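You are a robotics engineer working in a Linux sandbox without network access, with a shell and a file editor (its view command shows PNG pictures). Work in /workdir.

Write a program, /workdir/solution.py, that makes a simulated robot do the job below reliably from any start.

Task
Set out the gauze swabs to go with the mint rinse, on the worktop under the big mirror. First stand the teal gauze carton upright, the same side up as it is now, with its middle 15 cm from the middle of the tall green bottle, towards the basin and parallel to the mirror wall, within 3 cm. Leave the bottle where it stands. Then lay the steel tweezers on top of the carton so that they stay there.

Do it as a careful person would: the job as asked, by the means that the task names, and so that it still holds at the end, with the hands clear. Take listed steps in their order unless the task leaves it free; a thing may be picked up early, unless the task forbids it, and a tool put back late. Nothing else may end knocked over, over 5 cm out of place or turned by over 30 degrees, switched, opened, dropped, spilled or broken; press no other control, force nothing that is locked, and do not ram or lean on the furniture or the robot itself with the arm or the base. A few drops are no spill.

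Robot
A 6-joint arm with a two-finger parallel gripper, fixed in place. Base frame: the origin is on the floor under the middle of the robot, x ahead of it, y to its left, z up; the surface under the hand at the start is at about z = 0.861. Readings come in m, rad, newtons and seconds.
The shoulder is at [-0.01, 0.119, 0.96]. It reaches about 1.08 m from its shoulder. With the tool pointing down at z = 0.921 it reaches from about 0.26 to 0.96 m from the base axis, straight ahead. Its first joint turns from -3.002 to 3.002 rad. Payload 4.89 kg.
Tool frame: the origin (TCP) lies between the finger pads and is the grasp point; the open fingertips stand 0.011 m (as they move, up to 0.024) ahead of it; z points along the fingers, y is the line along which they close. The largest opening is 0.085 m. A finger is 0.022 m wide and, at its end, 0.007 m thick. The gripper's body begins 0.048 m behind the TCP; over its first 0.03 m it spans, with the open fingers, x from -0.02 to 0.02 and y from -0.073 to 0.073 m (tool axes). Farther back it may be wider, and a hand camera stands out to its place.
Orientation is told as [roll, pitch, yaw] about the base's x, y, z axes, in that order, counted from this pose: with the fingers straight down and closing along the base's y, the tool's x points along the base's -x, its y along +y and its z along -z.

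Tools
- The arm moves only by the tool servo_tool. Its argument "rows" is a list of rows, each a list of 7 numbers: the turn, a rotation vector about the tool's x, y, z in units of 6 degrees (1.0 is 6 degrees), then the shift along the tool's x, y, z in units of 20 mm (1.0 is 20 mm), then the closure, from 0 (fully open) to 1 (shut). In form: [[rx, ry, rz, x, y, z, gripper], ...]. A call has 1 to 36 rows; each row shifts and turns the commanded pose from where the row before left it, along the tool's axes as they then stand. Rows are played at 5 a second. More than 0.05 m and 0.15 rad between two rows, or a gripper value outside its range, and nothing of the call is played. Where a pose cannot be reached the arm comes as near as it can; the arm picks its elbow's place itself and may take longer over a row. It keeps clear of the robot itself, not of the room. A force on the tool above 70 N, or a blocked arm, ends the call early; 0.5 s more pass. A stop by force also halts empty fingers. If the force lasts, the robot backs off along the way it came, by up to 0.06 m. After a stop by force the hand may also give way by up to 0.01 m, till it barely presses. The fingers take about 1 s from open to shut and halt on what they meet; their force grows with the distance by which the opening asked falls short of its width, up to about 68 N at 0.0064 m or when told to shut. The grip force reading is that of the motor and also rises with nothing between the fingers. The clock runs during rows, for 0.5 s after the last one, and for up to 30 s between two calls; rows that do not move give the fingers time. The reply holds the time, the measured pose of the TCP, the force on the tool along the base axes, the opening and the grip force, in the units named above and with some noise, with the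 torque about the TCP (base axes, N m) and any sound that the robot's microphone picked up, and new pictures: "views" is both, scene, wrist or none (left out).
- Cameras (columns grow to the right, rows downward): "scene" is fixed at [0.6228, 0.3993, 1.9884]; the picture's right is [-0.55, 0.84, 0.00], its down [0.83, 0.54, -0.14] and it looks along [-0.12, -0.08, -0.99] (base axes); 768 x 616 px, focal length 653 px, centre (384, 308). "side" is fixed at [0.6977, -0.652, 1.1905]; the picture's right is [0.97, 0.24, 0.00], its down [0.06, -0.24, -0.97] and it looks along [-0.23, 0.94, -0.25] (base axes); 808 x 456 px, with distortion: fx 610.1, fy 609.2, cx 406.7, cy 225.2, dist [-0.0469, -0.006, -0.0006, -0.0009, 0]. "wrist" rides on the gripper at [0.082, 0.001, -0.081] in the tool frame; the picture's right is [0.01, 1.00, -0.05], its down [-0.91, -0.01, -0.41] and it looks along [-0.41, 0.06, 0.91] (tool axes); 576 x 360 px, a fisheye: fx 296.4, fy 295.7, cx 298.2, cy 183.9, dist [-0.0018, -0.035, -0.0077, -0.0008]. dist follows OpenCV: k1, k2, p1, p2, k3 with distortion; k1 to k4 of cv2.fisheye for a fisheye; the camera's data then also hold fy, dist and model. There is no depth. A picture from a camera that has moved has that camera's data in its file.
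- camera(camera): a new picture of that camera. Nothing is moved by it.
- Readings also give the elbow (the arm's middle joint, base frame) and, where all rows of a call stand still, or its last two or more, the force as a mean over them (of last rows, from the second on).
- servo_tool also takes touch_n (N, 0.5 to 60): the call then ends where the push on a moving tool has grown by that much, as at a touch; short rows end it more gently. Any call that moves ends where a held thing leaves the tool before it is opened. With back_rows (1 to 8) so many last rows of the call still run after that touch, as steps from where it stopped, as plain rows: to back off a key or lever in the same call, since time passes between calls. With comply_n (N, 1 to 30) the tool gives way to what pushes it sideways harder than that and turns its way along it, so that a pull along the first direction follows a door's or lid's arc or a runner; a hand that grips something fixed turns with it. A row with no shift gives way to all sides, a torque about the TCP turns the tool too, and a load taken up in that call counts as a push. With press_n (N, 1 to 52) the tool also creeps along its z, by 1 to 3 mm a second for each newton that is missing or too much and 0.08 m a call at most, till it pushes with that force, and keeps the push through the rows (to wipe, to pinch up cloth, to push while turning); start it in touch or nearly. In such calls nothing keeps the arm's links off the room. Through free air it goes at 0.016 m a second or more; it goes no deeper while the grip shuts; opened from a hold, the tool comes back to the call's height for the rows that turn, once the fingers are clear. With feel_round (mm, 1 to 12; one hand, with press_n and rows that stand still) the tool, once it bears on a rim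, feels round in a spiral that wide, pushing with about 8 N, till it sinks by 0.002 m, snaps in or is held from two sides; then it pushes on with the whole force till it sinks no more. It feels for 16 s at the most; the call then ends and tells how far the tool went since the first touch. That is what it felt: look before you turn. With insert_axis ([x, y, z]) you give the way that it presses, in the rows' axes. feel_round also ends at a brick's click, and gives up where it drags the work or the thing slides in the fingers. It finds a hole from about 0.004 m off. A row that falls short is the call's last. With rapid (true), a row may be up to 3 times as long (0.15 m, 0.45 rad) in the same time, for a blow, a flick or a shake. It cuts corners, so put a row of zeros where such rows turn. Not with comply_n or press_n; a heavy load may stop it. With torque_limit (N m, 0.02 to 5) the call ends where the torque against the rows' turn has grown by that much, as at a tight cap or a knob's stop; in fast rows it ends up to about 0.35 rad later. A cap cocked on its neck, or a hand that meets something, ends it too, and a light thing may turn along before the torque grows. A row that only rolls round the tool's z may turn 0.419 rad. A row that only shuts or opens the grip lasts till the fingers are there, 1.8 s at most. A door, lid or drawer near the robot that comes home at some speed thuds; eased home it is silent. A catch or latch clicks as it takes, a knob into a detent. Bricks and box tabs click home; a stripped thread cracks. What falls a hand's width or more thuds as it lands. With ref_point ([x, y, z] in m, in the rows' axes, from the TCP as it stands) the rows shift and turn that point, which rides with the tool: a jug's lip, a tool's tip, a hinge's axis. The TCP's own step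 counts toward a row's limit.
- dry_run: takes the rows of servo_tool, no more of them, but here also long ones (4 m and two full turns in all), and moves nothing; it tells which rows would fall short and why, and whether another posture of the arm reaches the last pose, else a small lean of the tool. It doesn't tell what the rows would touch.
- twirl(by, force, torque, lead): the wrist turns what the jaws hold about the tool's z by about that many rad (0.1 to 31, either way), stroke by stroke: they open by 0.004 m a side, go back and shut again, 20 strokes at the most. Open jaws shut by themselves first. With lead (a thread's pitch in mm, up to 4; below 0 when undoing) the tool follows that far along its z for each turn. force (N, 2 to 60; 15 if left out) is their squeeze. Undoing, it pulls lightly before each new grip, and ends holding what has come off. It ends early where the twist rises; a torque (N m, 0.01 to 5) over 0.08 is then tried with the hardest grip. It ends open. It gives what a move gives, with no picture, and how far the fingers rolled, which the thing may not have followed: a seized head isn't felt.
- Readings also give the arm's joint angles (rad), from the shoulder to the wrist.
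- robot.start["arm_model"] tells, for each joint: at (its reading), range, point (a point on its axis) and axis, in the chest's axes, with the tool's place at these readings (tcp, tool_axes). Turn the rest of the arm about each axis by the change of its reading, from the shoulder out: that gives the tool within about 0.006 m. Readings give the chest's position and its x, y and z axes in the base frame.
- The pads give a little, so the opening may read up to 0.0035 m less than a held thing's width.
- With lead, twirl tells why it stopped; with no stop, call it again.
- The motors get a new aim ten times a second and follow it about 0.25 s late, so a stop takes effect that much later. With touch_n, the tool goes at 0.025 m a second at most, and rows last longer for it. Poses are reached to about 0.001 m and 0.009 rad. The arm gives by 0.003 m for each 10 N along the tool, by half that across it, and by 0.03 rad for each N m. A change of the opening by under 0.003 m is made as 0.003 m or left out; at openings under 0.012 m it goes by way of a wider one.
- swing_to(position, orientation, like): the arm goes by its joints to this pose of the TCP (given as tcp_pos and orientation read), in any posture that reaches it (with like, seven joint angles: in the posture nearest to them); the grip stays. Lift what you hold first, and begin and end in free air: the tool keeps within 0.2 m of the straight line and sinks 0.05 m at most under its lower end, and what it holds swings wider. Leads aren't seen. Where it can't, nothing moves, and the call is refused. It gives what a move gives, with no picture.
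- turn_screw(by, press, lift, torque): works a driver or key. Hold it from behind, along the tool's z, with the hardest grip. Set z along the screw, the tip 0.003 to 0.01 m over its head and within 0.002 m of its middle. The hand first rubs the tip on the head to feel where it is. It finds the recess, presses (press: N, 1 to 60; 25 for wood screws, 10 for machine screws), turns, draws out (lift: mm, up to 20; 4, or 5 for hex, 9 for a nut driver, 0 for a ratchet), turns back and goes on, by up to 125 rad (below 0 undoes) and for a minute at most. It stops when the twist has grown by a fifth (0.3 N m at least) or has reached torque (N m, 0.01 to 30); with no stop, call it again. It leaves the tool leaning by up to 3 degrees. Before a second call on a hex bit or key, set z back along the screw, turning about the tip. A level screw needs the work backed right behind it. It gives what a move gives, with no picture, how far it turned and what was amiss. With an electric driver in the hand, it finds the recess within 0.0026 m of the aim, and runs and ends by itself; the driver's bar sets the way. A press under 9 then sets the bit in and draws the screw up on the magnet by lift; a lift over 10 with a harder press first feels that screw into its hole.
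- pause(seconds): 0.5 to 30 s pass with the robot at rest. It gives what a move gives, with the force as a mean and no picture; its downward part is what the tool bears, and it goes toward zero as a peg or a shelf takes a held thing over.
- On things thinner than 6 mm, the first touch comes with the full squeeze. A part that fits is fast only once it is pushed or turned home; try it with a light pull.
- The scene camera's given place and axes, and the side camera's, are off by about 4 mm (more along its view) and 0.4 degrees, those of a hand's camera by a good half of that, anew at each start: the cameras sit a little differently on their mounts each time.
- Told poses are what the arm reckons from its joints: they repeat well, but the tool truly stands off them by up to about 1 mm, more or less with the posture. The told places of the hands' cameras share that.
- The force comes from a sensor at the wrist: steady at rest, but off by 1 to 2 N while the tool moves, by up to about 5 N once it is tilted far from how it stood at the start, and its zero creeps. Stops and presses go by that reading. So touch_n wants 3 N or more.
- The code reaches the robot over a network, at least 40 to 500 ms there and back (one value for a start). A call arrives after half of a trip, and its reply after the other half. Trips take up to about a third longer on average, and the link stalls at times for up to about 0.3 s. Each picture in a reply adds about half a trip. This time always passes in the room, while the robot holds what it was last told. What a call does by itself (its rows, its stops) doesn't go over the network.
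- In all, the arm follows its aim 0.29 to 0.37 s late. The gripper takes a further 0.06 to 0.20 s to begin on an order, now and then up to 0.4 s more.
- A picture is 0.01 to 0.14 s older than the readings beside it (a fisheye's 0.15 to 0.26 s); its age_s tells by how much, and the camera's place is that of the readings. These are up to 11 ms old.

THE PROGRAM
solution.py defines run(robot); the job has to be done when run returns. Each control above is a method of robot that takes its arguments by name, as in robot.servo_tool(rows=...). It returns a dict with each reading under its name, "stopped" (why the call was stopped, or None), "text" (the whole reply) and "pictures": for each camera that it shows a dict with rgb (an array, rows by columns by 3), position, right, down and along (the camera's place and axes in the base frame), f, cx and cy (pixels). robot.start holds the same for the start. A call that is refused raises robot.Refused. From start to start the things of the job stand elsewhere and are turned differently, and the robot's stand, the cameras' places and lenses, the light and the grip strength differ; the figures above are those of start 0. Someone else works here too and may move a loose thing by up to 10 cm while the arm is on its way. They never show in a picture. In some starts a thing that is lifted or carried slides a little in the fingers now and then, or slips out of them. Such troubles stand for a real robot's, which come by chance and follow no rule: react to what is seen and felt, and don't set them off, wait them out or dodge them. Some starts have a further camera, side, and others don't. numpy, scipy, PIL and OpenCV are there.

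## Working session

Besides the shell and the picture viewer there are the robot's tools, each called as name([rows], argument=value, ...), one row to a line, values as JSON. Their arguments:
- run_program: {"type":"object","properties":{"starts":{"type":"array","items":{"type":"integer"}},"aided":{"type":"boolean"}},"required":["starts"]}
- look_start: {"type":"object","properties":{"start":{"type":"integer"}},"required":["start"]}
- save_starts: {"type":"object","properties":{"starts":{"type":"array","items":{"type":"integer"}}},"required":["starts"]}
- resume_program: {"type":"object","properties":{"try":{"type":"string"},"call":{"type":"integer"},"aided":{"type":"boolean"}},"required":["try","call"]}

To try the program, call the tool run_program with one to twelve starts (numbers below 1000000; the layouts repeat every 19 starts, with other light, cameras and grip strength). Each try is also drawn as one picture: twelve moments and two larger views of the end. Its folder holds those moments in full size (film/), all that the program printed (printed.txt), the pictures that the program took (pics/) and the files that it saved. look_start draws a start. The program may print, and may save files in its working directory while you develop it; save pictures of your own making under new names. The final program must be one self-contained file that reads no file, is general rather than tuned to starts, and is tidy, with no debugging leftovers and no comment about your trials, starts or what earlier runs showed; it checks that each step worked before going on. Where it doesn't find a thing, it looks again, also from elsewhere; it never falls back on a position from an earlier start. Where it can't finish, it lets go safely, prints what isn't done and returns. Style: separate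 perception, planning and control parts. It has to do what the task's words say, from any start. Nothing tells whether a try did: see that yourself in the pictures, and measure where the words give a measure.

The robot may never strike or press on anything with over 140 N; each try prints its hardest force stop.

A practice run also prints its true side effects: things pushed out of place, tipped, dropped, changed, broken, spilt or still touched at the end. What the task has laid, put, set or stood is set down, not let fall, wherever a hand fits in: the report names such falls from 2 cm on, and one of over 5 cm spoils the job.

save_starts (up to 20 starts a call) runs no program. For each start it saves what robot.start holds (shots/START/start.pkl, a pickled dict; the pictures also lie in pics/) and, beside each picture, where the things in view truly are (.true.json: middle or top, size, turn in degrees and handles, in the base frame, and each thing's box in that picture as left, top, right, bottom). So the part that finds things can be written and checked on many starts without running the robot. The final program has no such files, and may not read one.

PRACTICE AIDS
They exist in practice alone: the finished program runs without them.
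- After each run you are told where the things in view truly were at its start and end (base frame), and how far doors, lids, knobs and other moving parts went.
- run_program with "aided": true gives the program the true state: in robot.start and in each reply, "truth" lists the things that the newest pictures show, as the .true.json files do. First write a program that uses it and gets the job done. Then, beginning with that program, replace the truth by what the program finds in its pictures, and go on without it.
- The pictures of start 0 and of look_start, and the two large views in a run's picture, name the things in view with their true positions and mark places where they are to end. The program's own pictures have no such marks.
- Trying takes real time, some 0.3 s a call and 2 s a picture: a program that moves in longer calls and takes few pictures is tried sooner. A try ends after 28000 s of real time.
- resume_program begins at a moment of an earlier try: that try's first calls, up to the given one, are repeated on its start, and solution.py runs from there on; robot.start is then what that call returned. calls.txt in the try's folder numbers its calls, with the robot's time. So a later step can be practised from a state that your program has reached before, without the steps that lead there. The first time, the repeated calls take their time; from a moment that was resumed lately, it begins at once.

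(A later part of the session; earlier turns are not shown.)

run_program(starts=[6,13,4,2], aided=true)

```text
start 6: the program ran to its end; ended at 160 s after 70 calls; force stops 0; side effects: none; picture: runs/005_start6/film.png
truly, at the start (base frame, m): gauze box middle [0.418, 0.626, 0.884], turned 5.0 degrees; mirror worktop top [0.628, 0.276, 0.854], turned 5.0 degrees; tweezers middle [0.757, 0.031, 0.858], turned 97.0 degrees
truly, at the end (base frame, m): gauze box middle [0.837, -0.02, 0.884], turned 5.0 degrees; mirror worktop top [0.628, 0.276, 0.854], turned 5.0 degrees; tweezers middle [0.759, 0.031, 0.858], turned 100.0 degrees; mint rinse bottle middle [0.829, 0.135, 0.949], turned 5.0 degrees; eugenol dropper bottle middle [1.024, -0.038, 1.183], turned -85.0 degrees; bur stand middle [1.03, -0.117, 1.167], turned -85.0 degrees; glass cabinet right door middle [0.958, -0.225, 1.019], slid to 0.0 (shut 0.0, open 0.72); bond dropper bottle middle [1.037, -0.197, 1.183], turned -85.0 degrees; mask box middle [1.048, -0.086, 0.947], turned -85.0 degrees; putty catalyst tub middle [1.033, 0.094, 0.945], turned -85.0 degrees; primer dropper bottle middle [1.042, -0.257, 1.183], turned -85.0 degrees; x-ray sensor middle [0.624, -0.286, 0.858], turned 5.0 degrees; sensor lead middle [0.62, -0.29, 0.857]; putty base tub middle [1.064, -0.285, 0.945], turned -85.0 degrees
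truly, parts that move: glass cabinet right door slides from 0 (shut) to 720 (open) mm: 0 at the start, 0 to 0 on the way, 0 at the end; corner cabinet top drawer slides from 0 (shut) to 360 (open) mm: 0 at the start, 0 to 0 on the way, 0 at the end; corner cabinet second drawer slides from 0 (shut) to 360 (open) mm: 0 at the start, 0 to 0 on the way, 0 at the end; mirror cabinet top drawer slides from 0 (shut) to 360 (open) mm: 0 at the start, 0 to 0 on the way, 0 at the end; glass cabinet left door slides from 0 (shut) to 720 (open) mm: 0 at the start, 0 to 0 on the way, 0 at the end
0424 g0.0 stopped in row 20: the force on the tool changed by as much as was asked; the commanded pose now lies on the r 
  t132.1 n1  [0.755 0.054 0.878 1.753 0.005] F[-0.3, 0.0, 0.3] ask0.0420 w0.0424 g0.0  
  t133.8 n4 {'touch_n': 3.5} [0.755 0.054 0.876 1.745 0.   ] F[-0.3, -0.5, 0.5] ask0.0420 w0.0424 g0.0 stopped in row 4: the force on the tool changed by as much as was asked; the commanded pose now lies on the ro 
  t134.8 n1  [0.755 0.054 0.879 1.744 0.   ] F[-0.1, 0.2, -0.2] ask0.0420 w0.0424 g0.1  
  t136.5 n2  [0.755 0.054 0.879 1.745 0.005] F[-0.1, -0.1, -0.1] ask0.0210 w0.0212 g0.1  
  t138.4 n2  [0.755 0.054 0.879 1.745 0.005] F[-0.2, 0.0, 0.0] ask0.0060 w0.0172 g51.8  
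  t140.1 n4  [0.755 0.054 0.901 1.743 0.   ] F[0.0, 0.2, -0.5] ask0.0060 w0.0172 g52.1  
  t141.1 n1 {'views': 'wrist'} [0.755 0.054 0.901 1.745 0.   ] F[-0.1, 0.3, -0.5] ask0.0060 w0.0172 g51.4  
LOOK 19 | bottle - (true [0.829, 0.135, 0.949] 5.0 0) | carton - (true [0.837, -0.02, 0.884] 5.0 0) | tweezers - (true [0.759, 0.032, 0.88] 100.0 1)
Looking again, because there is no room to set the tweezers down.
  t143.9 n4 {'touch_n': 3.5} [0.755 0.054 0.886 1.746 0.005] F[-0.2, 0.2, 0.2] ask0.0060 w0.0172 g51.6  
  t146.1 n10 {'touch_n': 3.5} [0.755 0.054 0.879 1.746 0.005] F[-0.4, 0.2, 0.4] ask0.0060 w0.0168 g52.0 stopped in row 7: the force on the tool changed by as much as was asked; the commanded pose now lies on the ro 
  t147.2 n1  [0.755 0.054 0.881 1.745 0.   ] F[-0.4, 0.0, 0.2] ask0.0060 w0.0168 g51.8  
  t148.9 n6 {'touch_n': 3.5} [0.755 0.054 0.879 1.744 0.005] F[-0.5, -0.1, 0.6] ask0.0060 w0.0168 g52.0 stopped in row 5: the force on the tool changed by as much as was asked; the commanded pose now lies on the ro 
  t150.7 n2  [0.755 0.054 0.879 1.744 0.005] F[-0.3, 0.1, 0.3] ask0.0448 w0.0449 g0.0  
  t154.0 n12  [0.755 0.053 1.111 1.743 0.   ] F[-0.1, 0.1, -0.5] ask0.0448 w0.0449 g0.1  
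  t159.1 n21  [ 0.786 -0.028  1.111  0.082  0.004] F[0.1, 0.3, 0.1] ask0.0448 w0.0449 g0.0  
  t160.1 n1 {'views': 'wrist'} [ 0.786 -0.028  1.111  0.082  0.002] F[0.3, 0.3, 0.0] ask0.0448 w0.0449 g0.0  
LOOK 20 | bottle [0.829 0.135] 0 (true [0.829, 0.135, 0.949] 5.0 0) | carton [ 0.835 -0.017] 6 (true [0.837, -0.02, 0.884] 5.0 0) | tweezers [0.762 0.031] 99 (true [0.759, 0.031, 0.858] 100.0 0)
The carton stands 6 mm from its goal.
Done: the carton stands beside the bottle and the tweezers lie on it.
Room(height=0.861, yaw=0.08028514559173916, wall=0.9010000000000002) [ 0.08  -0.997]

start 13: the program ran to its end; ended at 164 s after 82 calls; force stops 0; side effects: none; picture: runs/005_start13/film.png
truly, at the start (base frame, m): gauze box middle [0.753, 0.463, 0.894], turned 5.0 degrees; mirror worktop top [0.646, 0.215, 0.864], turned 5.0 degrees; tweezers middle [0.874, -0.139, 0.868], turned 46.0 degrees; mint rinse bottle middle [0.692, 0.105, 0.959], turned 5.0 degrees
truly, at the end (base frame, m): gauze box middle [0.705, -0.048, 0.894], turned 5.0 degrees; mirror worktop top [0.646, 0.215, 0.864], turned 5.0 degrees; tweezers middle [0.712, -0.05, 0.928], turned 5.0 degrees; mint rinse bottle middle [0.692, 0.105, 0.959], turned 5.0 degrees; eugenol dropper bottle middle [1.041, -0.1, 1.193], turned -85.0 degrees; glass cabinet right door middle [0.975, -0.287, 1.029], slid to 0.0 (shut 0.0, open 0.72); bur stand middle [1.048, -0.18, 1.176], turned -85.0 degrees; mask box middle [1.065, -0.148, 0.957], turned -85.0 degrees; bond dropper bottle middle [1.054, -0.26, 1.193], turned -85.0 degrees; sensor lead middle [0.65, -0.384, 0.867]; putty catalyst tub middle [1.074, 0.074, 0.954], turned -46.0 degrees; x-ray sensor middle [0.658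, -0.389, 0.867], turned 56.0 degrees
truly, parts that move: glass cabinet left door slides from 0 (shut) to 720 (open) mm: 0 at the start, 0 to 0 on the way, 0 at the end; glass cabinet right door slides from 0 (shut) to 720 (open) mm: 0 at the start, 0 to 0 on the way, 0 at the end
47  0.911  0.108  0.002] F[0.4, -0.4, -0.5] ask0.0060 w0.0167 g79.7  
LOOK 21 | bottle - (true [0.692, 0.105, 0.959] 5.0 0) | carton - (true [0.705, -0.048, 0.894] 5.0 0) | tweezers - (true [0.721, -0.144, 0.889] 6.0 0)
  t142.4 n6  [ 0.697 -0.106  0.97   0.11   0.002] F[-0.2, -0.5, -0.9] ask0.0060 w0.0167 g79.9  
  t143.5 n1 {'views': 'wrist'} [ 0.697 -0.107  0.97   0.108  0.002] F[-0.3, -0.4, -0.6] ask0.0060 w0.0167 g79.7  
LOOK 22 | bottle - (true [0.692, 0.105, 0.959] 5.0 0) | carton [ 0.704 -0.049] 5 (true [0.705, -0.048, 0.894] 5.0 0) | tweezers - (true [0.718, -0.105, 0.949] 6.0 0)
  t147.0 n5  [ 0.692 -0.05   0.972  0.086  0.001] F[0.1, -0.3, -0.3] ask0.0060 w0.0167 g79.2  
  t148.1 n1 {'views': 'wrist'} [ 0.692 -0.05   0.972  0.086  0.003] F[0.0, -0.5, -0.2] ask0.0060 w0.0167 g79.8  
LOOK 23 | bottle [0.692 0.105] 0 (true [0.692, 0.105, 0.959] 5.0 0) | carton [ 0.704 -0.05 ] 5 (true [0.705, -0.048, 0.894] 5.0 0) | tweezers - (true [0.713, -0.049, 0.951] 5.0 0)
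  t150.6 n1  [ 0.692 -0.051  0.972  0.086  0.001] F[-0.3, 0.1, -0.4] ask0.0060 w0.0167 g79.6  
  t152.3 n4 {'touch_n': 3.5} [ 0.691 -0.051  0.956  0.086  0.002] F[0.3, -0.1, 0.4] ask0.0060 w0.0167 g79.8  
  t154.9 n9 {'touch_n': 3.5} [ 0.691 -0.051  0.949  0.086  0.002] F[-0.4, 0.1, 1.3] ask0.0060 w0.0167 g79.5 stopped in row 9: the force on the tool changed by as much as was asked; the commanded pose now lies on the ro 
  t156.0 n1  [ 0.691 -0.051  0.95   0.086  0.003] F[0.2, 0.1, -0.5] ask0.0060 w0.0167 g80.2  
  t157.5 n5 {'touch_n': 3.5} [ 0.692 -0.051  0.949  0.086  0.003] F[-0.1, 0.2, 0.5] ask0.0060 w0.0167 g80.3 stopped in row 3: the force on the tool changed by as much as was asked; the commanded pose now lies on the ro 
  t159.2 n2  [ 0.692 -0.051  0.949  0.086  0.003] F[0.1, 0.1, 0.1] ask0.0447 w0.0445 g0.0  
  t161.9 n9  [ 0.691 -0.051  1.113  0.086  0.003] F[0.1, -0.1, -0.7] ask0.0447 w0.0445 g0.1  
  t163.0 n1  [ 0.704 -0.051  1.113  0.085  0.002] F[-0.5, -0.3, 0.0] ask0.0447 w0.0445 g0.1  
  t164.2 n1 {'views': 'wrist'} [ 0.704 -0.051  1.113  0.085  0.002] F[-0.5, -0.4, 0.0] ask0.0447 w0.0445 g0.0  
LOOK 24 | bottle [0.692 0.105] 0 (true [0.692, 0.105, 0.959] 5.0 0) | carton [ 0.703 -0.05 ] 5 (true [0.705, -0.048, 0.894] 5.0 0) | tweezers - (true [0.712, -0.05, 0.928] 5.0 0)
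The carton stands 6 mm from its goal.
Done: the carton stands beside the bottle and the tweezers lie on it.
Room(height=0.8626324535931099, yaw=0.08377580409572781, wall=0.9250000000000003) [ 0.084 -0.996]

start 4: the program ran to its end; ended at 135 s after 66 calls; force stops 0; side effects: none; picture: runs/005_start4/film.png
truly, at the start (base frame, m): gauze box middle [0.804, 0.372, 0.895], turned 4.0 degrees; mirror worktop top [0.639, 0.208, 0.865], turned 4.0 degrees; tweezers middle [0.628, -0.143, 0.869], turned -67.0 degrees; mint rinse bottle middle [0.73, 0.27, 0.96], turned 4.0 degrees; mirror cabinet top drawer middle [0.593, 0.178, 0.719], slid to 0.0 (shut 0.0, open 0.36)
truly, at the end (base frame, m): gauze box middle [0.745, 0.116, 0.895], turned 4.0 degrees; mirror worktop top [0.639, 0.208, 0.865], turned 4.0 degrees; tweezers middle [0.631, -0.142, 0.869], turned -67.0 degrees; mint rinse bottle middle [0.73, 0.27, 0.96], turned 4.0 degrees; putty base tub middle [0.988, 0.22, 0.956], turned -121.0 degrees; putty catalyst tub middle [1.042, 0.059, 0.956], turned -106.0 degrees; eugenol dropper bottle middle [1.032, -0.11, 1.194], turned -86.0 degrees; glove box middle [0.996, 0.389, 1.191], turned -86.0 degrees; bur stand middle [1.038, -0.189, 1.178], turned -86.0 degrees; polishing paste tub middle [1.016, 0.391, 0.941], turned -86.0 degrees; mirror cabinet top drawer middle [0.593, 0.178, 0.719], slid to 0.0 (shut 0.0, open 0.36); mask box middle [1.055, -0.158, 0.958], turned -86.0 degrees
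truly, parts that move: mirror cabinet top drawer slides from 0 (shut) to 360 (open) mm: 0 at the start, 0 to 0 on the way, 0 at the end; glass cabinet left door slides from 0 (shut) to 720 (open) mm: 0 at the start, 0 to 0 on the way, 0 at the end; corner cabinet top drawer slides from 0 (shut) to 360 (open) mm: 0 at the start, 0 to 0 on the way, 0 at the end; corner cabinet second drawer slides from 0 (shut) to 360 (open) mm: 0 at the start, 0 to 0 on the way, 0 at the end; mirror cabinet second drawer slides from 0 (shut) to 360 (open) mm: 0 at the start, 0 to 0 on the way, 0 at the end; hygiene trolley top drawer slides from 0 (shut) to 310 (open) mm: 0 at the start, 0 to 0 on the way, 0 at the end; glass cabinet right door slides from 0 (shut) to 720 (open) mm: 0 at the start, 0 to 0 on the way, 0 at the end; hygiene trolley fourth drawer slides from 0 (shut) to 310 (open) mm: 0 at the start, 0 to 0 on the way, 0 at the end
d pose now lies on the r 
  t110.7 n1  [ 0.628 -0.135  0.889 -1.167 -0.005] F[-0.1, -0.2, -0.1] ask0.0420 w0.0422 g0.1  
  t112.0 n5 {'touch_n': 3.5} [ 0.628 -0.134  0.887 -1.169 -0.004] F[-0.3, -0.3, 0.3] ask0.0420 w0.0422 g0.2 stopped in row 4: the force on the tool changed by as much as was asked; the commanded pose now lies on the ro 
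  t113.0 n1  [ 0.628 -0.135  0.89  -1.169 -0.005] F[-0.4, -0.4, -0.4] ask0.0420 w0.0422 g0.0  
  t114.5 n2  [ 0.628 -0.135  0.89  -1.169 -0.005] F[-0.4, -0.2, -0.4] ask0.0210 w0.0205 g0.2  
  t116.3 n2  [ 0.628 -0.135  0.89  -1.169 -0.005] F[-0.6, -0.1, -0.4] ask0.0060 w0.0168 g76.8  
  t117.8 n4  [ 0.628 -0.134  0.912 -1.169 -0.004] F[-0.3, -0.3, -0.7] ask0.0060 w0.0168 g76.3  
  t118.7 n1 {'views': 'wrist'} [ 0.628 -0.134  0.912 -1.167 -0.004] F[-0.6, -0.3, -0.9] ask0.0060 w0.0168 g76.9  
LOOK 17 | bottle - (true [0.73, 0.27, 0.96] 4.0 0) | carton - (true [0.745, 0.116, 0.895] 4.0 0) | tweezers - (true [0.632, -0.142, 0.891] -67.0 0)
Looking again, because there is no room to set the tweezers down.
  t120.2 n3 {'touch_n': 3.5} [ 0.628 -0.135  0.897 -1.169  0.002] F[-0.4, -0.2, -0.3] ask0.0060 w0.0168 g77.1  
  t122.4 n10 {'touch_n': 3.5} [ 0.628 -0.135  0.89  -1.169 -0.005] F[-0.1, -0.2, 0.1] ask0.0060 w0.0168 g76.8 stopped in row 8: the force on the tool changed by as much as was asked; the commanded pose now lies on the ro 
  t123.3 n1  [ 0.629 -0.135  0.892 -1.169 -0.004] F[-0.3, -0.3, -0.3] ask0.0060 w0.0168 g76.7  
  t124.8 n7 {'touch_n': 3.5} [ 0.628 -0.134  0.89  -1.167 -0.005] F[0.0, -0.2, -0.4] ask0.0060 w0.0168 g76.8 stopped in row 4: the force on the tool changed by as much as was asked; the commanded pose now lies on the ro 
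  t126.5 n2  [ 0.628 -0.135  0.89  -1.167 -0.005] F[-0.2, -0.4, -0.2] ask0.0448 w0.0446 g0.0  
  t129.7 n12  [ 0.627 -0.134  1.122 -1.167 -0.005] F[-0.2, -0.1, -0.6] ask0.0448 w0.0446 g0.0  
  t133.6 n16  [ 0.744  0.113  1.121  0.07  -0.002] F[-0.1, -0.4, 0.1] ask0.0448 w0.0446 g0.1  
  t134.6 n1 {'views': 'wrist'} [ 0.744  0.113  1.122  0.07  -0.002] F[-0.1, -0.4, 0.0] ask0.0448 w0.0446 g0.0  
LOOK 18 | bottle [0.729 0.269] 0 (true [0.73, 0.27, 0.96] 4.0 0) | carton [0.742 0.116] 4 (true [0.745, 0.116, 0.895] 4.0 0) | tweezers [ 0.636 -0.128] 112 (true [0.631, -0.142, 0.869] -67.0 0)
The carton stands 4 mm from its goal.
Done: the carton stands beside the bottle and the tweezers lie on it.
Room(height=0.8715979951748666, yaw=0.07330382858376183, wall=0.9100000000000003) [ 0.073 -0.997]

start 2: the program ran to its end; ended at 125 s after 69 calls; force stops 0; side effects: none; picture: runs/005_start2/film.png
truly, at the start (base frame, m): gauze box middle [0.488, 0.439, 0.883], turned 7.0 degrees; mirror worktop top [0.618, 0.31, 0.853], turned 7.0 degrees; tweezers middle [0.55, 0.175, 0.857], turned 32.0 degrees; sensor lead middle [0.618, -0.279, 0.856]; x-ray sensor middle [0.617, -0.285, 0.857], turned -8.0 degrees
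truly, at the end (base frame, m): gauze box middle [0.635, 0.324, 0.883], turned 7.0 degrees; mirror worktop top [0.618, 0.31, 0.853], turned 7.0 degrees; tweezers middle [0.549, 0.177, 0.857], turned 32.0 degrees; mint rinse bottle middle [0.615, 0.474, 0.948], turned 7.0 degrees; glove box middle [0.966, 0.507, 1.179], turned -83.0 degrees; putty base tub middle [1.001, 0.381, 0.944], turned -83.0 degrees; glass cabinet left door middle [0.849, 0.679, 1.018], slid to 0.0 (shut 0.0, open 0.72); polishing paste tub middle [0.986, 0.51, 0.929], turned -83.0 degrees
truly, parts that move: glass cabinet left door slides from 0 (shut) to 720 (open) mm: 0 at the start, 0 to 0 on the way, 0 at the end
h as was asked; the commanded pose now lies on the r 
  t104.5 n1  [ 0.543  0.173  0.877  0.567 -0.002] F[0.3, -0.2, -0.1] ask0.0420 w0.0424 g0.0  
  t105.8 n7 {'touch_n': 3.5} [0.543 0.173 0.875 0.567 0.   ] F[-0.5, -0.1, 0.2] ask0.0420 w0.0424 g0.1 stopped in row 4: the force on the tool changed by as much as was asked; the commanded pose now lies on the ro 
  t106.6 n1  [ 0.543  0.173  0.878  0.567 -0.002] F[0.1, 0.5, -0.6] ask0.0420 w0.0424 g0.0  
  t108.0 n2  [ 0.543  0.173  0.878  0.564 -0.002] F[-0.1, 0.5, -0.5] ask0.0210 w0.0212 g0.0  
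  t109.5 n2  [0.543 0.173 0.878 0.564 0.   ] F[-0.6, 0.5, -0.3] ask0.0060 w0.0168 g29.3  
  t110.9 n4  [ 0.543  0.173  0.9    0.564 -0.002] F[-0.2, 0.2, -1.1] ask0.0060 w0.0168 g29.7  
  t111.7 n1 {'views': 'wrist'} [ 0.542  0.173  0.9    0.564 -0.002] F[-0.4, 0.2, -0.7] ask0.0060 w0.0168 g30.1  
LOOK 16 | bottle - (true [0.615, 0.474, 0.948] 7.0 0) | carton - (true [0.635, 0.324, 0.883] 7.0 0) | tweezers - (true [0.549, 0.177, 0.879] 32.0 0)
Looking again, because there is no room to set the tweezers down.
  t113.0 n3 {'touch_n': 3.5} [ 0.542  0.173  0.886  0.564 -0.002] F[-0.1, 0.9, -0.1] ask0.0060 w0.0168 g29.9  
  t115.1 n10 {'touch_n': 3.5} [ 0.543  0.173  0.878  0.564 -0.002] F[-0.6, 0.0, 0.7] ask0.0060 w0.0168 g29.7 stopped in row 8: the force on the tool changed by as much as was asked; the commanded pose now lies on the ro 
  t115.9 n1  [0.542 0.173 0.88  0.564 0.   ] F[-0.2, 0.1, -0.4] ask0.0060 w0.0168 g30.0  
  t117.3 n7 {'touch_n': 3.5} [ 0.543  0.173  0.879  0.564 -0.002] F[-1.0, 0.0, 0.2] ask0.0060 w0.0168 g29.6 stopped in row 4: the force on the tool changed by as much as was asked; the commanded pose now lies on the ro 
  t118.9 n2  [ 0.543  0.173  0.879  0.564 -0.002] F[-0.7, -0.1, -0.2] ask0.0448 w0.0448 g0.1  
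  t121.9 n12  [ 0.542  0.173  1.107  0.564 -0.002] F[0.2, 0.5, -0.9] ask0.0448 w0.0448 g0.0  
  t123.9 n7  [ 0.628  0.321  1.107  0.124 -0.002] F[-0.6, 0.5, -0.3] ask0.0448 w0.0448 g0.0  
  t124.7 n1 {'views': 'wrist'} [ 0.628  0.321  1.108  0.124 -0.003] F[-0.3, 0.5, -0.2] ask0.0448 w0.0448 g0.0  
LOOK 17 | bottle [0.611 0.472] 0 (true [0.615, 0.474, 0.948] 7.0 0) | carton [0.629 0.322] 7 (true [0.635, 0.324, 0.883] 7.0 0) | tweezers [0.552 0.186] -150 (true [0.549, 0.177, 0.857] 32.0 0)
The carton stands 2 mm from its goal.
Done: the carton stands beside the bottle and the tweezers lie on it.
Room(height=0.8571864932428077, yaw=0.12566370614359174, wall=0.9020000000000002) [ 0.125 -0.992]
```

```bash
cd /workdir && wc -l src/* dev/* && cat src/a_head.py src/b_perception.py
```

```text
     160 src/a_head.py
     386 src/b_perception.py
     267 src/c_planning.py
     114 src/d_control.py
     254 src/e_job.py
    6769 dev/a.png
       1 dev/build.sh
    1181 dev/built.py
      14 dev/col.py
      19 dev/common.py
      68 dev/explore1.py
      43 dev/explore2.py
      15 dev/geo.py
   13622 dev/m_scene0.png
   13515 dev/m_scene1.png
   12181 dev/m_scene2.png
   15054 dev/m_side.png
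   16521 dev/m_wrist.png
      11 dev/mont.py
      18 dev/prof.py
      12 dev/t1.py
      16 dev/t2.py
      29 dev/t3.py
      10 dev/t4.py
      15 dev/t5.py
       7 dev/t6.py
       9 dev/tab.py
      13 dev/tab2.py
      31 dev/tail.py
      11 dev/v1.py
   80366 total
"""Stand the gauze carton beside the mint rinse, then lay the tweezers on the carton.

Perception turns pictures into the poses of the things, planning chooses
grips and paths that keep clear of the room, control moves the arm, and the
job runs look - act - check until both steps are seen to hold.
Lengths are in metres, angles in radians, places in the robot's base frame.
"""
import itertools
from dataclasses import dataclass, replace

import cv2
import numpy as np
from scipy import ndimage, optimize, sparse
from scipy.sparse.csgraph import dijkstra
from scipy.spatial.transform import Rotation
from scipy.special import expit

# The task.
GOAL_DISTANCE = 0.15
GOAL_TOLERANCE = 0.03

# The furniture. Its place and the worktop's true height are measured.
NOMINAL_HEIGHT = 0.861
WORKTOP_DEPTH = 0.50
BOARD_HEIGHTS = (0.033, 0.055)      # the white board at the foot of the glass cabinet
CABINET_HEIGHT = 0.30
BASIN_RIM = 0.06
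SHELF_SETBACK = 0.03                # how far back the things on the cabinet stand

# Rough shapes of the things. The fits refine their sizes.
CARTON_SIZE = (0.11, 0.06, 0.06)
CARTON_BAND = 0.21                  # share of the top's length that is printed teal
BOTTLE_RADIUS, BOTTLE_HEIGHT = 0.035, 0.19
BOTTLE_LAYERS = (                   # top down: bottom, top, radius, green all round
    (0.168, 0.190, 0.017, False), (0.158, 0.164, 0.017, True), (0.148, 0.155, 0.023, True),
    (0.138, 0.146, 0.028, True), (0.128, 0.137, 0.032, True), (0.090, 0.127, 0.035, True),
    (0.022, 0.090, 0.036, False), (0.003, 0.022, 0.035, True))
TWEEZERS_SIZE = (0.15, 0.017, 0.008)

# The hand.
FULL_OPENING = 0.085
TOOL_DOWN = np.diag([-1.0, 1.0, -1.0])
UP = np.array([0.0, 0.0, 1.0])


class Trouble(Exception):
    """A step did not work out; the job looks again and decides anew."""


# --------------------------------------------------------------------------
# Geometry
# --------------------------------------------------------------------------

def heading(yaw):
    return np.array([np.cos(yaw), np.sin(yaw)])


def wrap(angle, period=2 * np.pi):
    return (angle + period / 2) % period - period / 2


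def about_z(yaw):
    return Rotation.from_euler("z", yaw).as_matrix()


def at_height(xy, z):
    xy = np.asarray(xy, float)
    return np.concatenate([xy, np.full(xy.shape[:-1] + (1,), z)], axis=-1)


def distance(a, b):
    return float(np.linalg.norm(np.subtract(a, b)))


def fingertip_reach(opening):
    """How far the fingertips stand ahead of the TCP; they swing on an arc."""
    return float(np.interp(opening, [0.0, 0.02, 0.04, 0.06, 0.085],
                           [0.024, 0.024, 0.0225, 0.019, 0.011]))


@dataclass(frozen=True)
class Room:
    """The worktop: its height, the direction to the cabinet and that cabinet's distance."""
    height: float
    yaw: float
    wall: float

    @property
    def inward(self):
        return heading(self.yaw)

    @property
    def along(self):
        return heading(self.yaw + np.pi / 2)

    def wall_gap(self, xy):
        return self.wall - xy @ self.inward

    def edge_gap(self, xy):
        return WORKTOP_DEPTH - self.wall_gap(xy)

    def place(self, wall_gap, along):
        return (np.multiply.outer(self.wall - wall_gap, self.inward)
                + np.multiply.outer(along, self.along))

    def gap(self, points):
        """Distance from the glass cabinet and from what stands on it."""
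        ahead = self.wall_gap(points[..., :2])
        above = points[..., 2] - self.height - CABINET_HEIGHT
        return np.minimum(np.maximum(ahead, above), ahead + SHELF_SETBACK)


@dataclass(frozen=True)
class Box:
    """The carton, or the tweezers' bounds: middle, height of the foot, long axis, size."""
    xy: np.ndarray
    foot: float
    yaw: float
    size: tuple

    @property
    def top(self):
        return self.foot + self.size[2]

    def points(self, shares):
        """Points given as shares of the size: -0.5..0.5 along and across, 0..1 upwards."""
        local = np.asarray(shares, float) * self.size
        return local @ about_z(self.yaw).T + at_height(self.xy, self.foot)

    def corners(self):
        return self.points(list(itertools.product((-0.5, 0.5), (-0.5, 0.5), (0, 1))))

    def gap(self, points):
        middle = at_height(self.xy, (self.foot + self.top) / 2)
        over = np.abs((points - middle) @ about_z(self.yaw)) - np.array(self.size) / 2
        return np.linalg.norm(np.maximum(over, 0), axis=-1) + np.minimum(over.max(axis=-1), 0)


@dataclass(frozen=True)
class Bottle:
    xy: np.ndarray
    foot: float
    radius: float = BOTTLE_RADIUS
    height: float = BOTTLE_HEIGHT

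    @property
    def top(self):
        return self.foot + self.height

    def corners(self):
        ring = heading(np.linspace(0, 2 * np.pi, 16, endpoint=False)).T * self.radius
        return np.vstack([at_height(self.xy + ring * girth, self.foot + self.height * share)
                          for share, girth in ((0, 1), (0.78, 1), (1, 0.55))])

    def gap(self, points):
        aside = np.linalg.norm(points[..., :2] - self.xy, axis=-1) - self.radius
        above = points[..., 2] - self.top
        return np.where((aside > 0) & (above > 0), np.hypot(aside, above), np.maximum(aside, above))


DBG = False
# --------------------------------------------------------------------------
# Perception
# --------------------------------------------------------------------------

class View:
    """One picture of the wrist's fisheye camera, white-balanced, with the hand masked out."""

    def __init__(self, picture, tcp, tool_axes, opening):
        self.eye = np.array(picture["position"], float)
        self.axes = np.array([picture["right"], picture["down"], picture["along"]], float)
        self.focal = np.array([picture["f"], picture.get("fy", picture["f"])], float)
        self.centre = np.array([picture["cx"], picture["cy"]], float) - 0.5
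        self.angles, self.radii = self._lens_curve(picture)
        rgb = cv2.GaussianBlur(np.asarray(picture["rgb"], np.float32), (0, 0), 0.7) + 1
        self.shape = rgb.shape[:2]
        self.rays = self._pixel_rays()
        self.valid = ~self._lens_rim(rgb) & ~self._hand_mask(tcp, tool_axes, opening)
        brightness = rgb.mean(axis=2)
        cast = np.median((rgb / brightness[..., None])[self.valid], axis=0)
        colour = (rgb / cast / np.median(brightness[self.valid])).astype(np.float32)
        self.grey = colour.mean(axis=2)
        hue, saturation, value = cv2.split(cv2.cvtColor(colour, cv2.COLOR_RGB2HSV))
        vivid = np.clip((saturation - 0.15) / 0.24, 0, 1) * (value > 0.2) * self.valid
        self.green = vivid * ((hue > 100) & (hue < 162))
        self.teal = vivid * ((hue > 168) & (hue < 212))

    @staticmethod
    def _lens_curve(picture):
        """Angles off the optical axis, and the radii (in focal lengths) at which they show."""
        angles = np.linspace(0, 1.4, 600)
        k = list(picture.get("dist", (0, 0)))
        if picture.get("model") == "fisheye":
            return angles, angles * np.polyval(k[::-1] + [1], angles ** 2)
        radii = np.tan(angles) * np.polyval([k[1], k[0], 1], np.tan(angles) ** 2)
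        return angles, np.maximum.accumulate(radii)

    def _pixel_rays(self):
        offset = (np.dstack(np.indices(self.shape)[::-1]) - self.centre) / self.focal
        radius = np.linalg.norm(offset, axis=2) + 1e-9
        angle = np.interp(radius, np.maximum.accumulate(self.radii), self.angles)
        return np.dstack([offset * (np.sin(angle) / radius)[..., None], np.cos(angle)]) @ self.axes

    def _lens_rim(self, rgb):
        """The black corners outside the lens's image circle."""
        black = (rgb.max(axis=2) < 0.15 * np.median(rgb)) & (self.rays @ self.axes[2] < np.cos(0.85))
        return ndimage.binary_dilation(ndimage.binary_opening(black, iterations=2), iterations=7)

    def _hand_mask(self, tcp, tool_axes, opening):
        tip, pad = fingertip_reach(opening), opening / 2
        parts = (   # cross-sections: z, half extent in x, inner and outer y
            ((tip, 0.011, pad, pad + 0.008), (tip - 0.04, 0.012, pad, pad + 0.016)),
            ((tip - 0.038, 0.02, pad, pad + 0.016), (tip - 0.056, 0.02, pad - 0.018, pad + 0.034),
             (-0.075, 0.02, 0.0, 0.075)))
        mask = np.zeros(self.shape, bool)
        for sections, side in itertools.product(parts, (-1, 1)):
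            points = [(x, side * y, z) for z, half, *ys in sections for x in (-half, half) for y in ys]
            mask |= self.silhouette(np.array(points) @ tool_axes.T + tcp, margin=9)
        return mask

    def project(self, points):
        local = (points - self.eye) @ self.axes.T
        aside = np.linalg.norm(local[..., :2], axis=-1) + 1e-9
        radius = np.interp(np.arctan2(aside, local[..., 2]), self.angles, self.radii, right=2.0)
        return local[..., :2] * (radius / aside)[..., None] * self.focal + self.centre

    def silhouette(self, corners, margin):
        """The pixels covered by the convex body with these corners, grown by margin pixels."""
        share = np.linspace(0, 0.5, 4)[:, None, None, None]
        points = corners[:, None] * share + corners[None] * (1 - share)
        hull = cv2.convexHull(np.round(self.project(points.reshape(-1, 3))).astype(np.int32))
        mask = np.zeros(self.shape, np.uint8)
        cv2.fillConvexPoly(mask, hull, 1)
        cv2.polylines(mask, [hull], True, 1, 2 * margin + 1)
        return mask > 0

    def sample(self, image, points):
        """The image's values where a grid of points shows; zero outside the picture."""
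        pixels = self.project(points).astype(np.float32)
        return cv2.remap(image.astype(np.float32), pixels[..., 0], pixels[..., 1], cv2.INTER_LINEAR)

    def on_plane(self, rays, height):
        reach = (height - self.eye[2]) / np.minimum(rays[..., 2:], -0.05)
        return self.eye[:2] + rays[..., :2] * reach


def masked_blur(image, seen, sigma):
    weight = seen.astype(np.float32)
    return (cv2.GaussianBlur(image * weight, (0, 0), sigma)
            / (cv2.GaussianBlur(weight, (0, 0), sigma) + 1e-4))


def find_room(views, height):
    """Find the cabinet's white foot board: a long bright stripe that runs along the mirror wall."""
    low, high = BOARD_HEIGHTS

    def stripe_strength(yaw, walls):
        line = Room(height, yaw, 0.0).place(*np.meshgrid(-walls, np.arange(-0.5, 0.7, 0.01)))
        total, count = 0.0, 20.0
        for view in views:
            below, lower, upper, above = (at_height(line, height + z) for z in
                                          (low - 0.006, low + 0.005, high - 0.005, high + 0.006))
            seen = view.sample(view.valid, below) * view.sample(view.valid, above) > 0.99
            shade = np.log(view.grey)
            step = (2 * np.clip(view.sample(shade, lower) - view.sample(shade, below), -0.4, 0.4)
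                    + np.clip(view.sample(shade, upper) - view.sample(shade, above), -0.4, 0.4))
            total, count = total + (step * seen).sum(axis=0), count + seen.sum(axis=0)
        return total / count

    def best(yaws, walls):
        table = np.array([stripe_strength(yaw, walls) for yaw in yaws])
        i, j = np.unravel_index(table.argmax(), table.shape)
        return yaws[i], walls[j], table[i, j]

    yaw, wall, _ = best(np.radians(np.arange(-30, 30.1, 1.0)), np.arange(0.6, 1.15, 0.004))
    yaw, wall, strength = best(yaw + np.radians(np.arange(-1, 1.1, 0.2)),
                               wall + np.arange(-0.012, 0.012, 0.001))
    return Room(height, float(yaw), float(wall)) if strength > 0.25 else None


def find_basin(view, room):
    """The basin, a wide dark hollow in the worktop with a sharp rim round it, or None."""
    cell = 0.005
    grid = room.place(*np.meshgrid(np.arange(0.07, WORKTOP_DEPTH - 0.02, cell),
                                   np.arange(-1.3, 1.3, cell)))
    points = at_height(grid, room.height)
    seen = view.sample(view.valid & (view.green + view.teal < 0.3), points) > 0.99
    if not seen.any():
        return None
    grey = view.sample(view.grey, points)
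    grey /= np.median(grey[seen])
    labels, count = ndimage.label(ndimage.binary_opening(seen & (grey < 0.65), np.ones((11, 11))))
    for blob in sorted((labels == i + 1 for i in range(count)), key=np.sum, reverse=True):
        rim = ndimage.binary_dilation(blob, iterations=5) & ~ndimage.binary_dilation(blob, iterations=2) & seen
        if blob.sum() * cell ** 2 > 0.015 and rim.any() and np.median(grey[rim]) > 1.5 * np.median(grey[blob]):
            spots = grid[blob] @ np.array([room.inward, room.along]).T
            middle = (spots.min(axis=0) + spots.max(axis=0)) / 2 @ [room.inward, room.along]
            return Box(middle, room.height, room.yaw, (*(np.ptp(spots, axis=0) + 2 * BASIN_RIM), 0.0))
    return None


def solid_part(colour):
    """Where a colour fills an area, leaving out print and specks."""
    return cv2.morphologyEx((colour > 0.6).astype(np.uint8), cv2.MORPH_OPEN, np.ones((5, 5))) > 0


def colour_patches(view, colour, room):
    """Patches of a colour that may stand on the worktop, largest first, each with its nearest spot."""
    solid = solid_part(colour)
    labels, count = ndimage.label(ndimage.binary_dilation(solid, iterations=2))
    patches = sorted((solid & (labels == i + 1) for i in range(count)), key=np.sum, reverse=True)
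    for patch in patches[:5]:
        spots = view.on_plane(view.rays[patch], room.height)
        nearest = spots[np.linalg.norm(spots - view.eye[:2], axis=1).argmin()]
        if len(spots) > 60 and room.wall_gap(nearest) > 0 and room.edge_gap(nearest) > -0.04:
            yield patch, nearest


def fit_shape(view, colour, usable, build, paint, guess, prior, blurs):
    """Adjust a shape's numbers until its painted picture matches a colour map.

    build makes the shape from the numbers, paint draws it with soft edges, and
    prior gives extra residuals. Returns the numbers and the overlap reached (0..1).
    """
    numbers, overlap = np.array(guess, float), 0.0
    solid = solid_part(colour)
    for blur in blurs:
        window = view.silhouette(build(numbers).corners(), int(6 + 4 * blur)) & usable
        stride = max(1, int(np.sqrt(window.sum() / (6000 / blur))))
        window = window[::stride, ::stride]
        if window.sum() < 50:
            return numbers, 0.0
        rays = view.rays[::stride, ::stride][window]
        seen = masked_blur(colour.astype(np.float32), usable, blur)[::stride, ::stride][window]
        sharpness = 1.7 * view.focal[0] / np.hypot(blur, 0.7)

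        def residuals(x):
            return np.append((paint(build(x), view.eye, rays, sharpness, seen) - seen) * stride, prior(x))

        numbers = optimize.least_squares(residuals, numbers, x_scale="jac", ftol=1e-4, max_nfev=15).x
        painted = paint(build(numbers), view.eye, rays, sharpness, seen) > 0.5
        either = painted | solid[::stride, ::stride][window]
        overlap = (painted & (seen > 0.3)).sum() / max(either.sum(), 1)
    return numbers, overlap


def share_in_view(view, usable, corners):
    return float(view.sample(usable, (corners[:, None] + corners[None]) / 2).mean())


def paint_bottle(bottle, eye, rays, sharpness, seen):
    """How green each ray should be; on the cap and the label, whatever is seen counts as right."""
    axis = bottle.xy - eye[:2]
    closest = rays[:, :2] @ axis / ((rays[:, :2] ** 2).sum(axis=1) + 1e-9)
    climb = np.where(np.abs(rays[:, 2]) < 1e-6, 1e-6, rays[:, 2])
    painted = np.zeros(len(rays))
    for low, high, radius, green in BOTTLE_LAYERS[::-1]:
        ends = [(bottle.foot + z * bottle.height / BOTTLE_HEIGHT - eye[2]) / climb for z in (low, high)]
        reach = np.clip(np.clip(closest, np.minimum(*ends), np.maximum(*ends)), 0.01, 3.0)
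        miss = np.linalg.norm(rays[:, :2] * reach[:, None] - axis, axis=1)
        cover = expit((radius * bottle.radius / BOTTLE_RADIUS - miss) / reach * sharpness)
        painted += cover * ((1.0 if green else seen) - painted)
    return painted


def find_bottle(view, room):
    """The upright green bottle, or None."""
    usable = view.valid & ~ndimage.binary_dilation(view.teal > 0.5, iterations=3)
    nominal = np.array([BOTTLE_RADIUS, BOTTLE_HEIGHT])

    def build(x):
        return Bottle(x[:2], room.height, x[2], x[3])

    for patch, _ in colour_patches(view, view.green, room):
        middle = view.rays[patch].mean(axis=0)
        fits = [fit_shape(view, view.green, usable, build, paint_bottle,
                          [*view.on_plane(middle, room.height + z), *nominal],
                          lambda x: 300 * (x[2:] / nominal - 1), (6, 3))
                for z in (0.012, 0.07, 0.12) if room.height + z < view.eye[2] - 0.03]
        numbers, overlap = fit_shape(view, view.green, usable, build, paint_bottle,
                                     max(fits, key=lambda fit: fit[1])[0],
                                     lambda x: 60 * (x[2:] / nominal - 1), (2, 1))
        bottle = build(numbers)
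        if (overlap > 0.8 and np.abs(numbers[2:] / nominal - 1).max() < 0.15
                and room.wall_gap(bottle.xy) > 0.02 and share_in_view(view, usable, bottle.corners()) > 0.45):
            return bottle
    return None


def paint_convex(corners, eye, rays, sharpness):
    """How far each ray is covered by the convex body with these corners, which lies below the eye."""
    sights = corners - eye
    flat = sights[:, :2] / np.maximum(-sights[:, 2:], 1e-3)
    outline = sights[cv2.convexHull(flat.astype(np.float32), returnPoints=False)[:, 0]]
    normals = np.cross(outline, np.roll(outline, 1, axis=0))
    normals *= (np.sign(normals @ sights.mean(axis=0)) / (np.linalg.norm(normals, axis=1) + 1e-12))[:, None]
    return expit((normals @ rays.T).min(axis=0) * sharpness)


def carton_top(carton, start, end):
    """The corners of a stretch of the top, counted in lengths from the end with the teal band."""
    return carton.points(list(itertools.product((start - 0.5, end - 0.5), (-0.5, 0.5), (1,))))


def paint_carton(carton, eye, rays, sharpness, _seen):
    """How teal each ray should be: the whole carton but for the white label on its top."""
    return (paint_convex(carton.corners(), eye, rays, sharpness)
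            - paint_convex(carton_top(carton, CARTON_BAND, 1), eye, rays, sharpness))


def picture_of_top(view, carton):
    """The carton's top from straight above, about a pixel to the millimetre: grey, teal, in view."""
    shares = np.stack(np.meshgrid(np.linspace(-0.5, 0.5, 111), np.linspace(-0.5, 0.5, 61), [1.0],
                                  indexing="ij"), axis=-1)[:, :, 0]
    return np.array([view.sample(image, carton.points(shares)) for image in (view.grey, view.teal, view.valid)])


def label_print(view, carton):
    """How much print shows where the label should be (0..1); the bare worktop has none."""
    grey, _, seen = picture_of_top(view, carton)[:, 35:100, 8:53]
    shade = np.log(np.maximum(grey, 0.1))
    return min(1.0, np.median(np.abs(shade - ndimage.uniform_filter(shade, 15)) * seen) / 0.03)


def find_carton(view, room, bottle=None):
    """The teal carton, standing with its label up, or None."""
    size = np.array(CARTON_SIZE)

    def build(x):
        return Box(x[:2], room.height, x[2], tuple(x[3:] if len(x) > 3 else size))

    for patch, nearest in colour_patches(view, view.teal, room):
        usable = view.valid & ~ndimage.binary_dilation(view.green > 0.5, iterations=3)
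        if bottle and distance(bottle.xy, view.eye[:2]) < distance(nearest, view.eye[:2]) + size[1]:
            usable &= ~view.silhouette(bottle.corners(), 2) | (view.teal > 0.5)
        middle = view.on_plane(view.rays[patch].mean(axis=0), room.height + 0.7 * size[2])
        rough = [fit_shape(view, view.teal, usable, build, paint_carton,
                           [*(middle + 0.25 * size[0] * heading(yaw)), yaw], lambda x: [], (7, 3))
                 for yaw in room.yaw + np.arange(8) * np.pi / 4]
        distinct = []
        for numbers, _ in sorted(rough, key=lambda fit: -fit[1]):
            if all(abs(wrap(numbers[2] - other[2])) > 0.5 for other in distinct):
                distinct.append(numbers)
        fine = [fit_shape(view, view.teal, usable, build, paint_carton, [*numbers, *size],
                          lambda x: 60 * (x[3:] / size - 1), (2, 1)) for numbers in distinct[:3]]
        numbers, overlap = max(fine, key=lambda fit: fit[1] + 0.08 * label_print(view, build(fit[0])))
        carton = build(numbers)
        DBG and print('   carton',numbers*1000,[(round(np.degrees(f[0][2])),round(float(f[1]),2),round(float(label_print(view,build(f[0]))),2)) for f in fine])
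        if (overlap > 0.65 and np.abs(numbers[3:] / size - 1).max() < 0.15
                and picture_of_top(view, carton)[1, 35:100, 8:53].mean() < 0.4
                and share_in_view(view, usable, carton_top(carton, 0, CARTON_BAND)) > 0.9):
            return carton
    return None


def breadth(spots, weights=None):
    return float(np.sqrt(12 * max(np.linalg.eigvalsh(np.cov(spots.T, aweights=weights))[0], 0)))


def long_axis(spots, weights):
    """Middle, direction, length and width of a streak of weighted spots."""
    aside = np.zeros(len(spots))
    for _ in range(5):
        trust = weights ** 2 * np.exp(-(aside / 0.018) ** 2) + 1e-9
        mean = np.average(spots, axis=0, weights=trust)
        axes = np.linalg.eigh(np.cov(spots.T, aweights=trust))[1]
        aside, along = ((spots - mean) @ axes).T
    core = along[np.abs(aside) < np.abs(aside).min() + 0.012]
    return (mean + axes[:, 1] * (core.min() + core.max()) / 2, float(np.arctan2(axes[1, 1], axes[0, 1])),
            np.ptp(core), breadth(spots, weights))


def worktop_marks(view, points, seen, cell):
    """How much each place of a map of the worktop stands out, and which places are bare enough to tell."""
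    shade, seen = view.sample(np.log(view.grey), points), seen.copy()

    def contrast():
        nearest = ndimage.distance_transform_edt(~seen, return_distances=False, return_indices=True)
        levels = np.clip(shade[tuple(nearest)] * 128 + 176.5, 0, 255).astype(np.uint8)
        return (shade - (cv2.medianBlur(levels, int(0.06 / cell) | 1) - 176.0) / 128).astype(np.float32)

    # Sprawling dark things, such as a coiled lead, are left out.
    labels, _ = ndimage.label(ndimage.binary_dilation(seen & (contrast() < -0.45)))
    for index in np.flatnonzero(np.bincount(labels.ravel())[1:] > 100) + 1:
        if breadth(points[labels == index, :2]) > 0.04:
            seen &= ndimage.distance_transform_edt(labels != index) * cell > 0.008
    return masked_blur(np.abs(contrast()), seen, 0.002 / cell) * seen, seen


def find_tweezers(view, room, standing):
    """The tweezers, a straight streak of their length with bare worktop around it, or None."""
    cell, reach = 0.0015, min(0.45, 1.8 * (view.eye[2] - room.height))
    grid = room.place(*np.meshgrid(np.arange(-0.02, WORKTOP_DEPTH + 0.01, cell),
                                   view.eye[:2] @ room.along + np.arange(-reach, reach, cell)))
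    points = at_height(grid, room.height + TWEEZERS_SIZE[2] / 2)
    covered = np.zeros(grid.shape[:2], bool)
    for thing in standing:
        covered |= view.sample(view.silhouette(thing.corners(), 4), points) > 0.01
    coloured = ~covered & (view.sample(solid_part(view.green + view.teal), points) > 0.01)
    inside = ndimage.binary_erosion(np.ones_like(covered), iterations=int(0.018 / cell))
    seen = inside & ~covered & ~coloured & (view.sample(view.valid, points) > 0.99)
    if not seen.any():
        return None
    marks, seen = worktop_marks(view, points, seen, cell)

    found, best = None, 0.0
    for level in (0.04, 0.06, 0.09, 0.13, 0.18, 0.24):
        labels, _ = ndimage.label(marks > level)
        for index in np.flatnonzero(np.bincount(labels.ravel())[1:] * cell ** 2 > 0.0009) + 1:
            streak = labels == index
            weights = np.minimum(marks[streak], 0.35)
            middle, yaw, length, width = long_axis(grid[streak], weights)
            if not (0.115 < length < 0.18 and 0.009 < width < 0.04 and weights.mean() > 0.08):
                continue
            away = ndimage.distance_transform_edt(~streak) * cell
            ring = (away > 0.008) & (away < 0.018)
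            bare = (seen & (marks < 0.09))[ring].mean()
            beside_thing = bare > 0.4 and bare + covered[ring].mean() > 0.75 and weights.mean() > 0.17
            score = (np.exp(-((length - TWEEZERS_SIZE[0]) / 0.025) ** 2 - (width / 0.04) ** 2)
                     * np.sqrt(weights.mean()) * bare)
            DBG and print('   tw',level,middle*1000,round(np.degrees(yaw)),np.array([length,width,weights.mean(),bare,score])*1000)
            if (bare > 0.68 or beside_thing) and coloured[ring].mean() < 0.02 and score > best:
                found, best = Box(middle, room.height, yaw, TWEEZERS_SIZE), score
    return found


def worktop_height(sightings, assumed):
    """The height at which the sight lines to one thing's foot meet.

    sightings holds, for each thing, a list of (eye, place on the assumed height).
    """
    rises = []
    for lines in sightings:
        for (eye_a, a), (eye_b, b) in itertools.combinations(lines, 2):
            parallax = (a - eye_a[:2]) / (eye_a[2] - assumed) - (b - eye_b[:2]) / (eye_b[2] - assumed)
            if np.linalg.norm(parallax) > 0.4:
                rise = (a - b) @ parallax / (parallax @ parallax)
                if abs(rise) < 0.025 and distance(a - b, rise * parallax) < 0.008:
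                    rises.append(rise)
    return assumed + float(np.median(rises)) if rises else assumed


def find_tweezers_on_top(view, carton, bare_top):
    return Box(carton.xy, carton.top, carton.yaw, TWEEZERS_SIZE)
```

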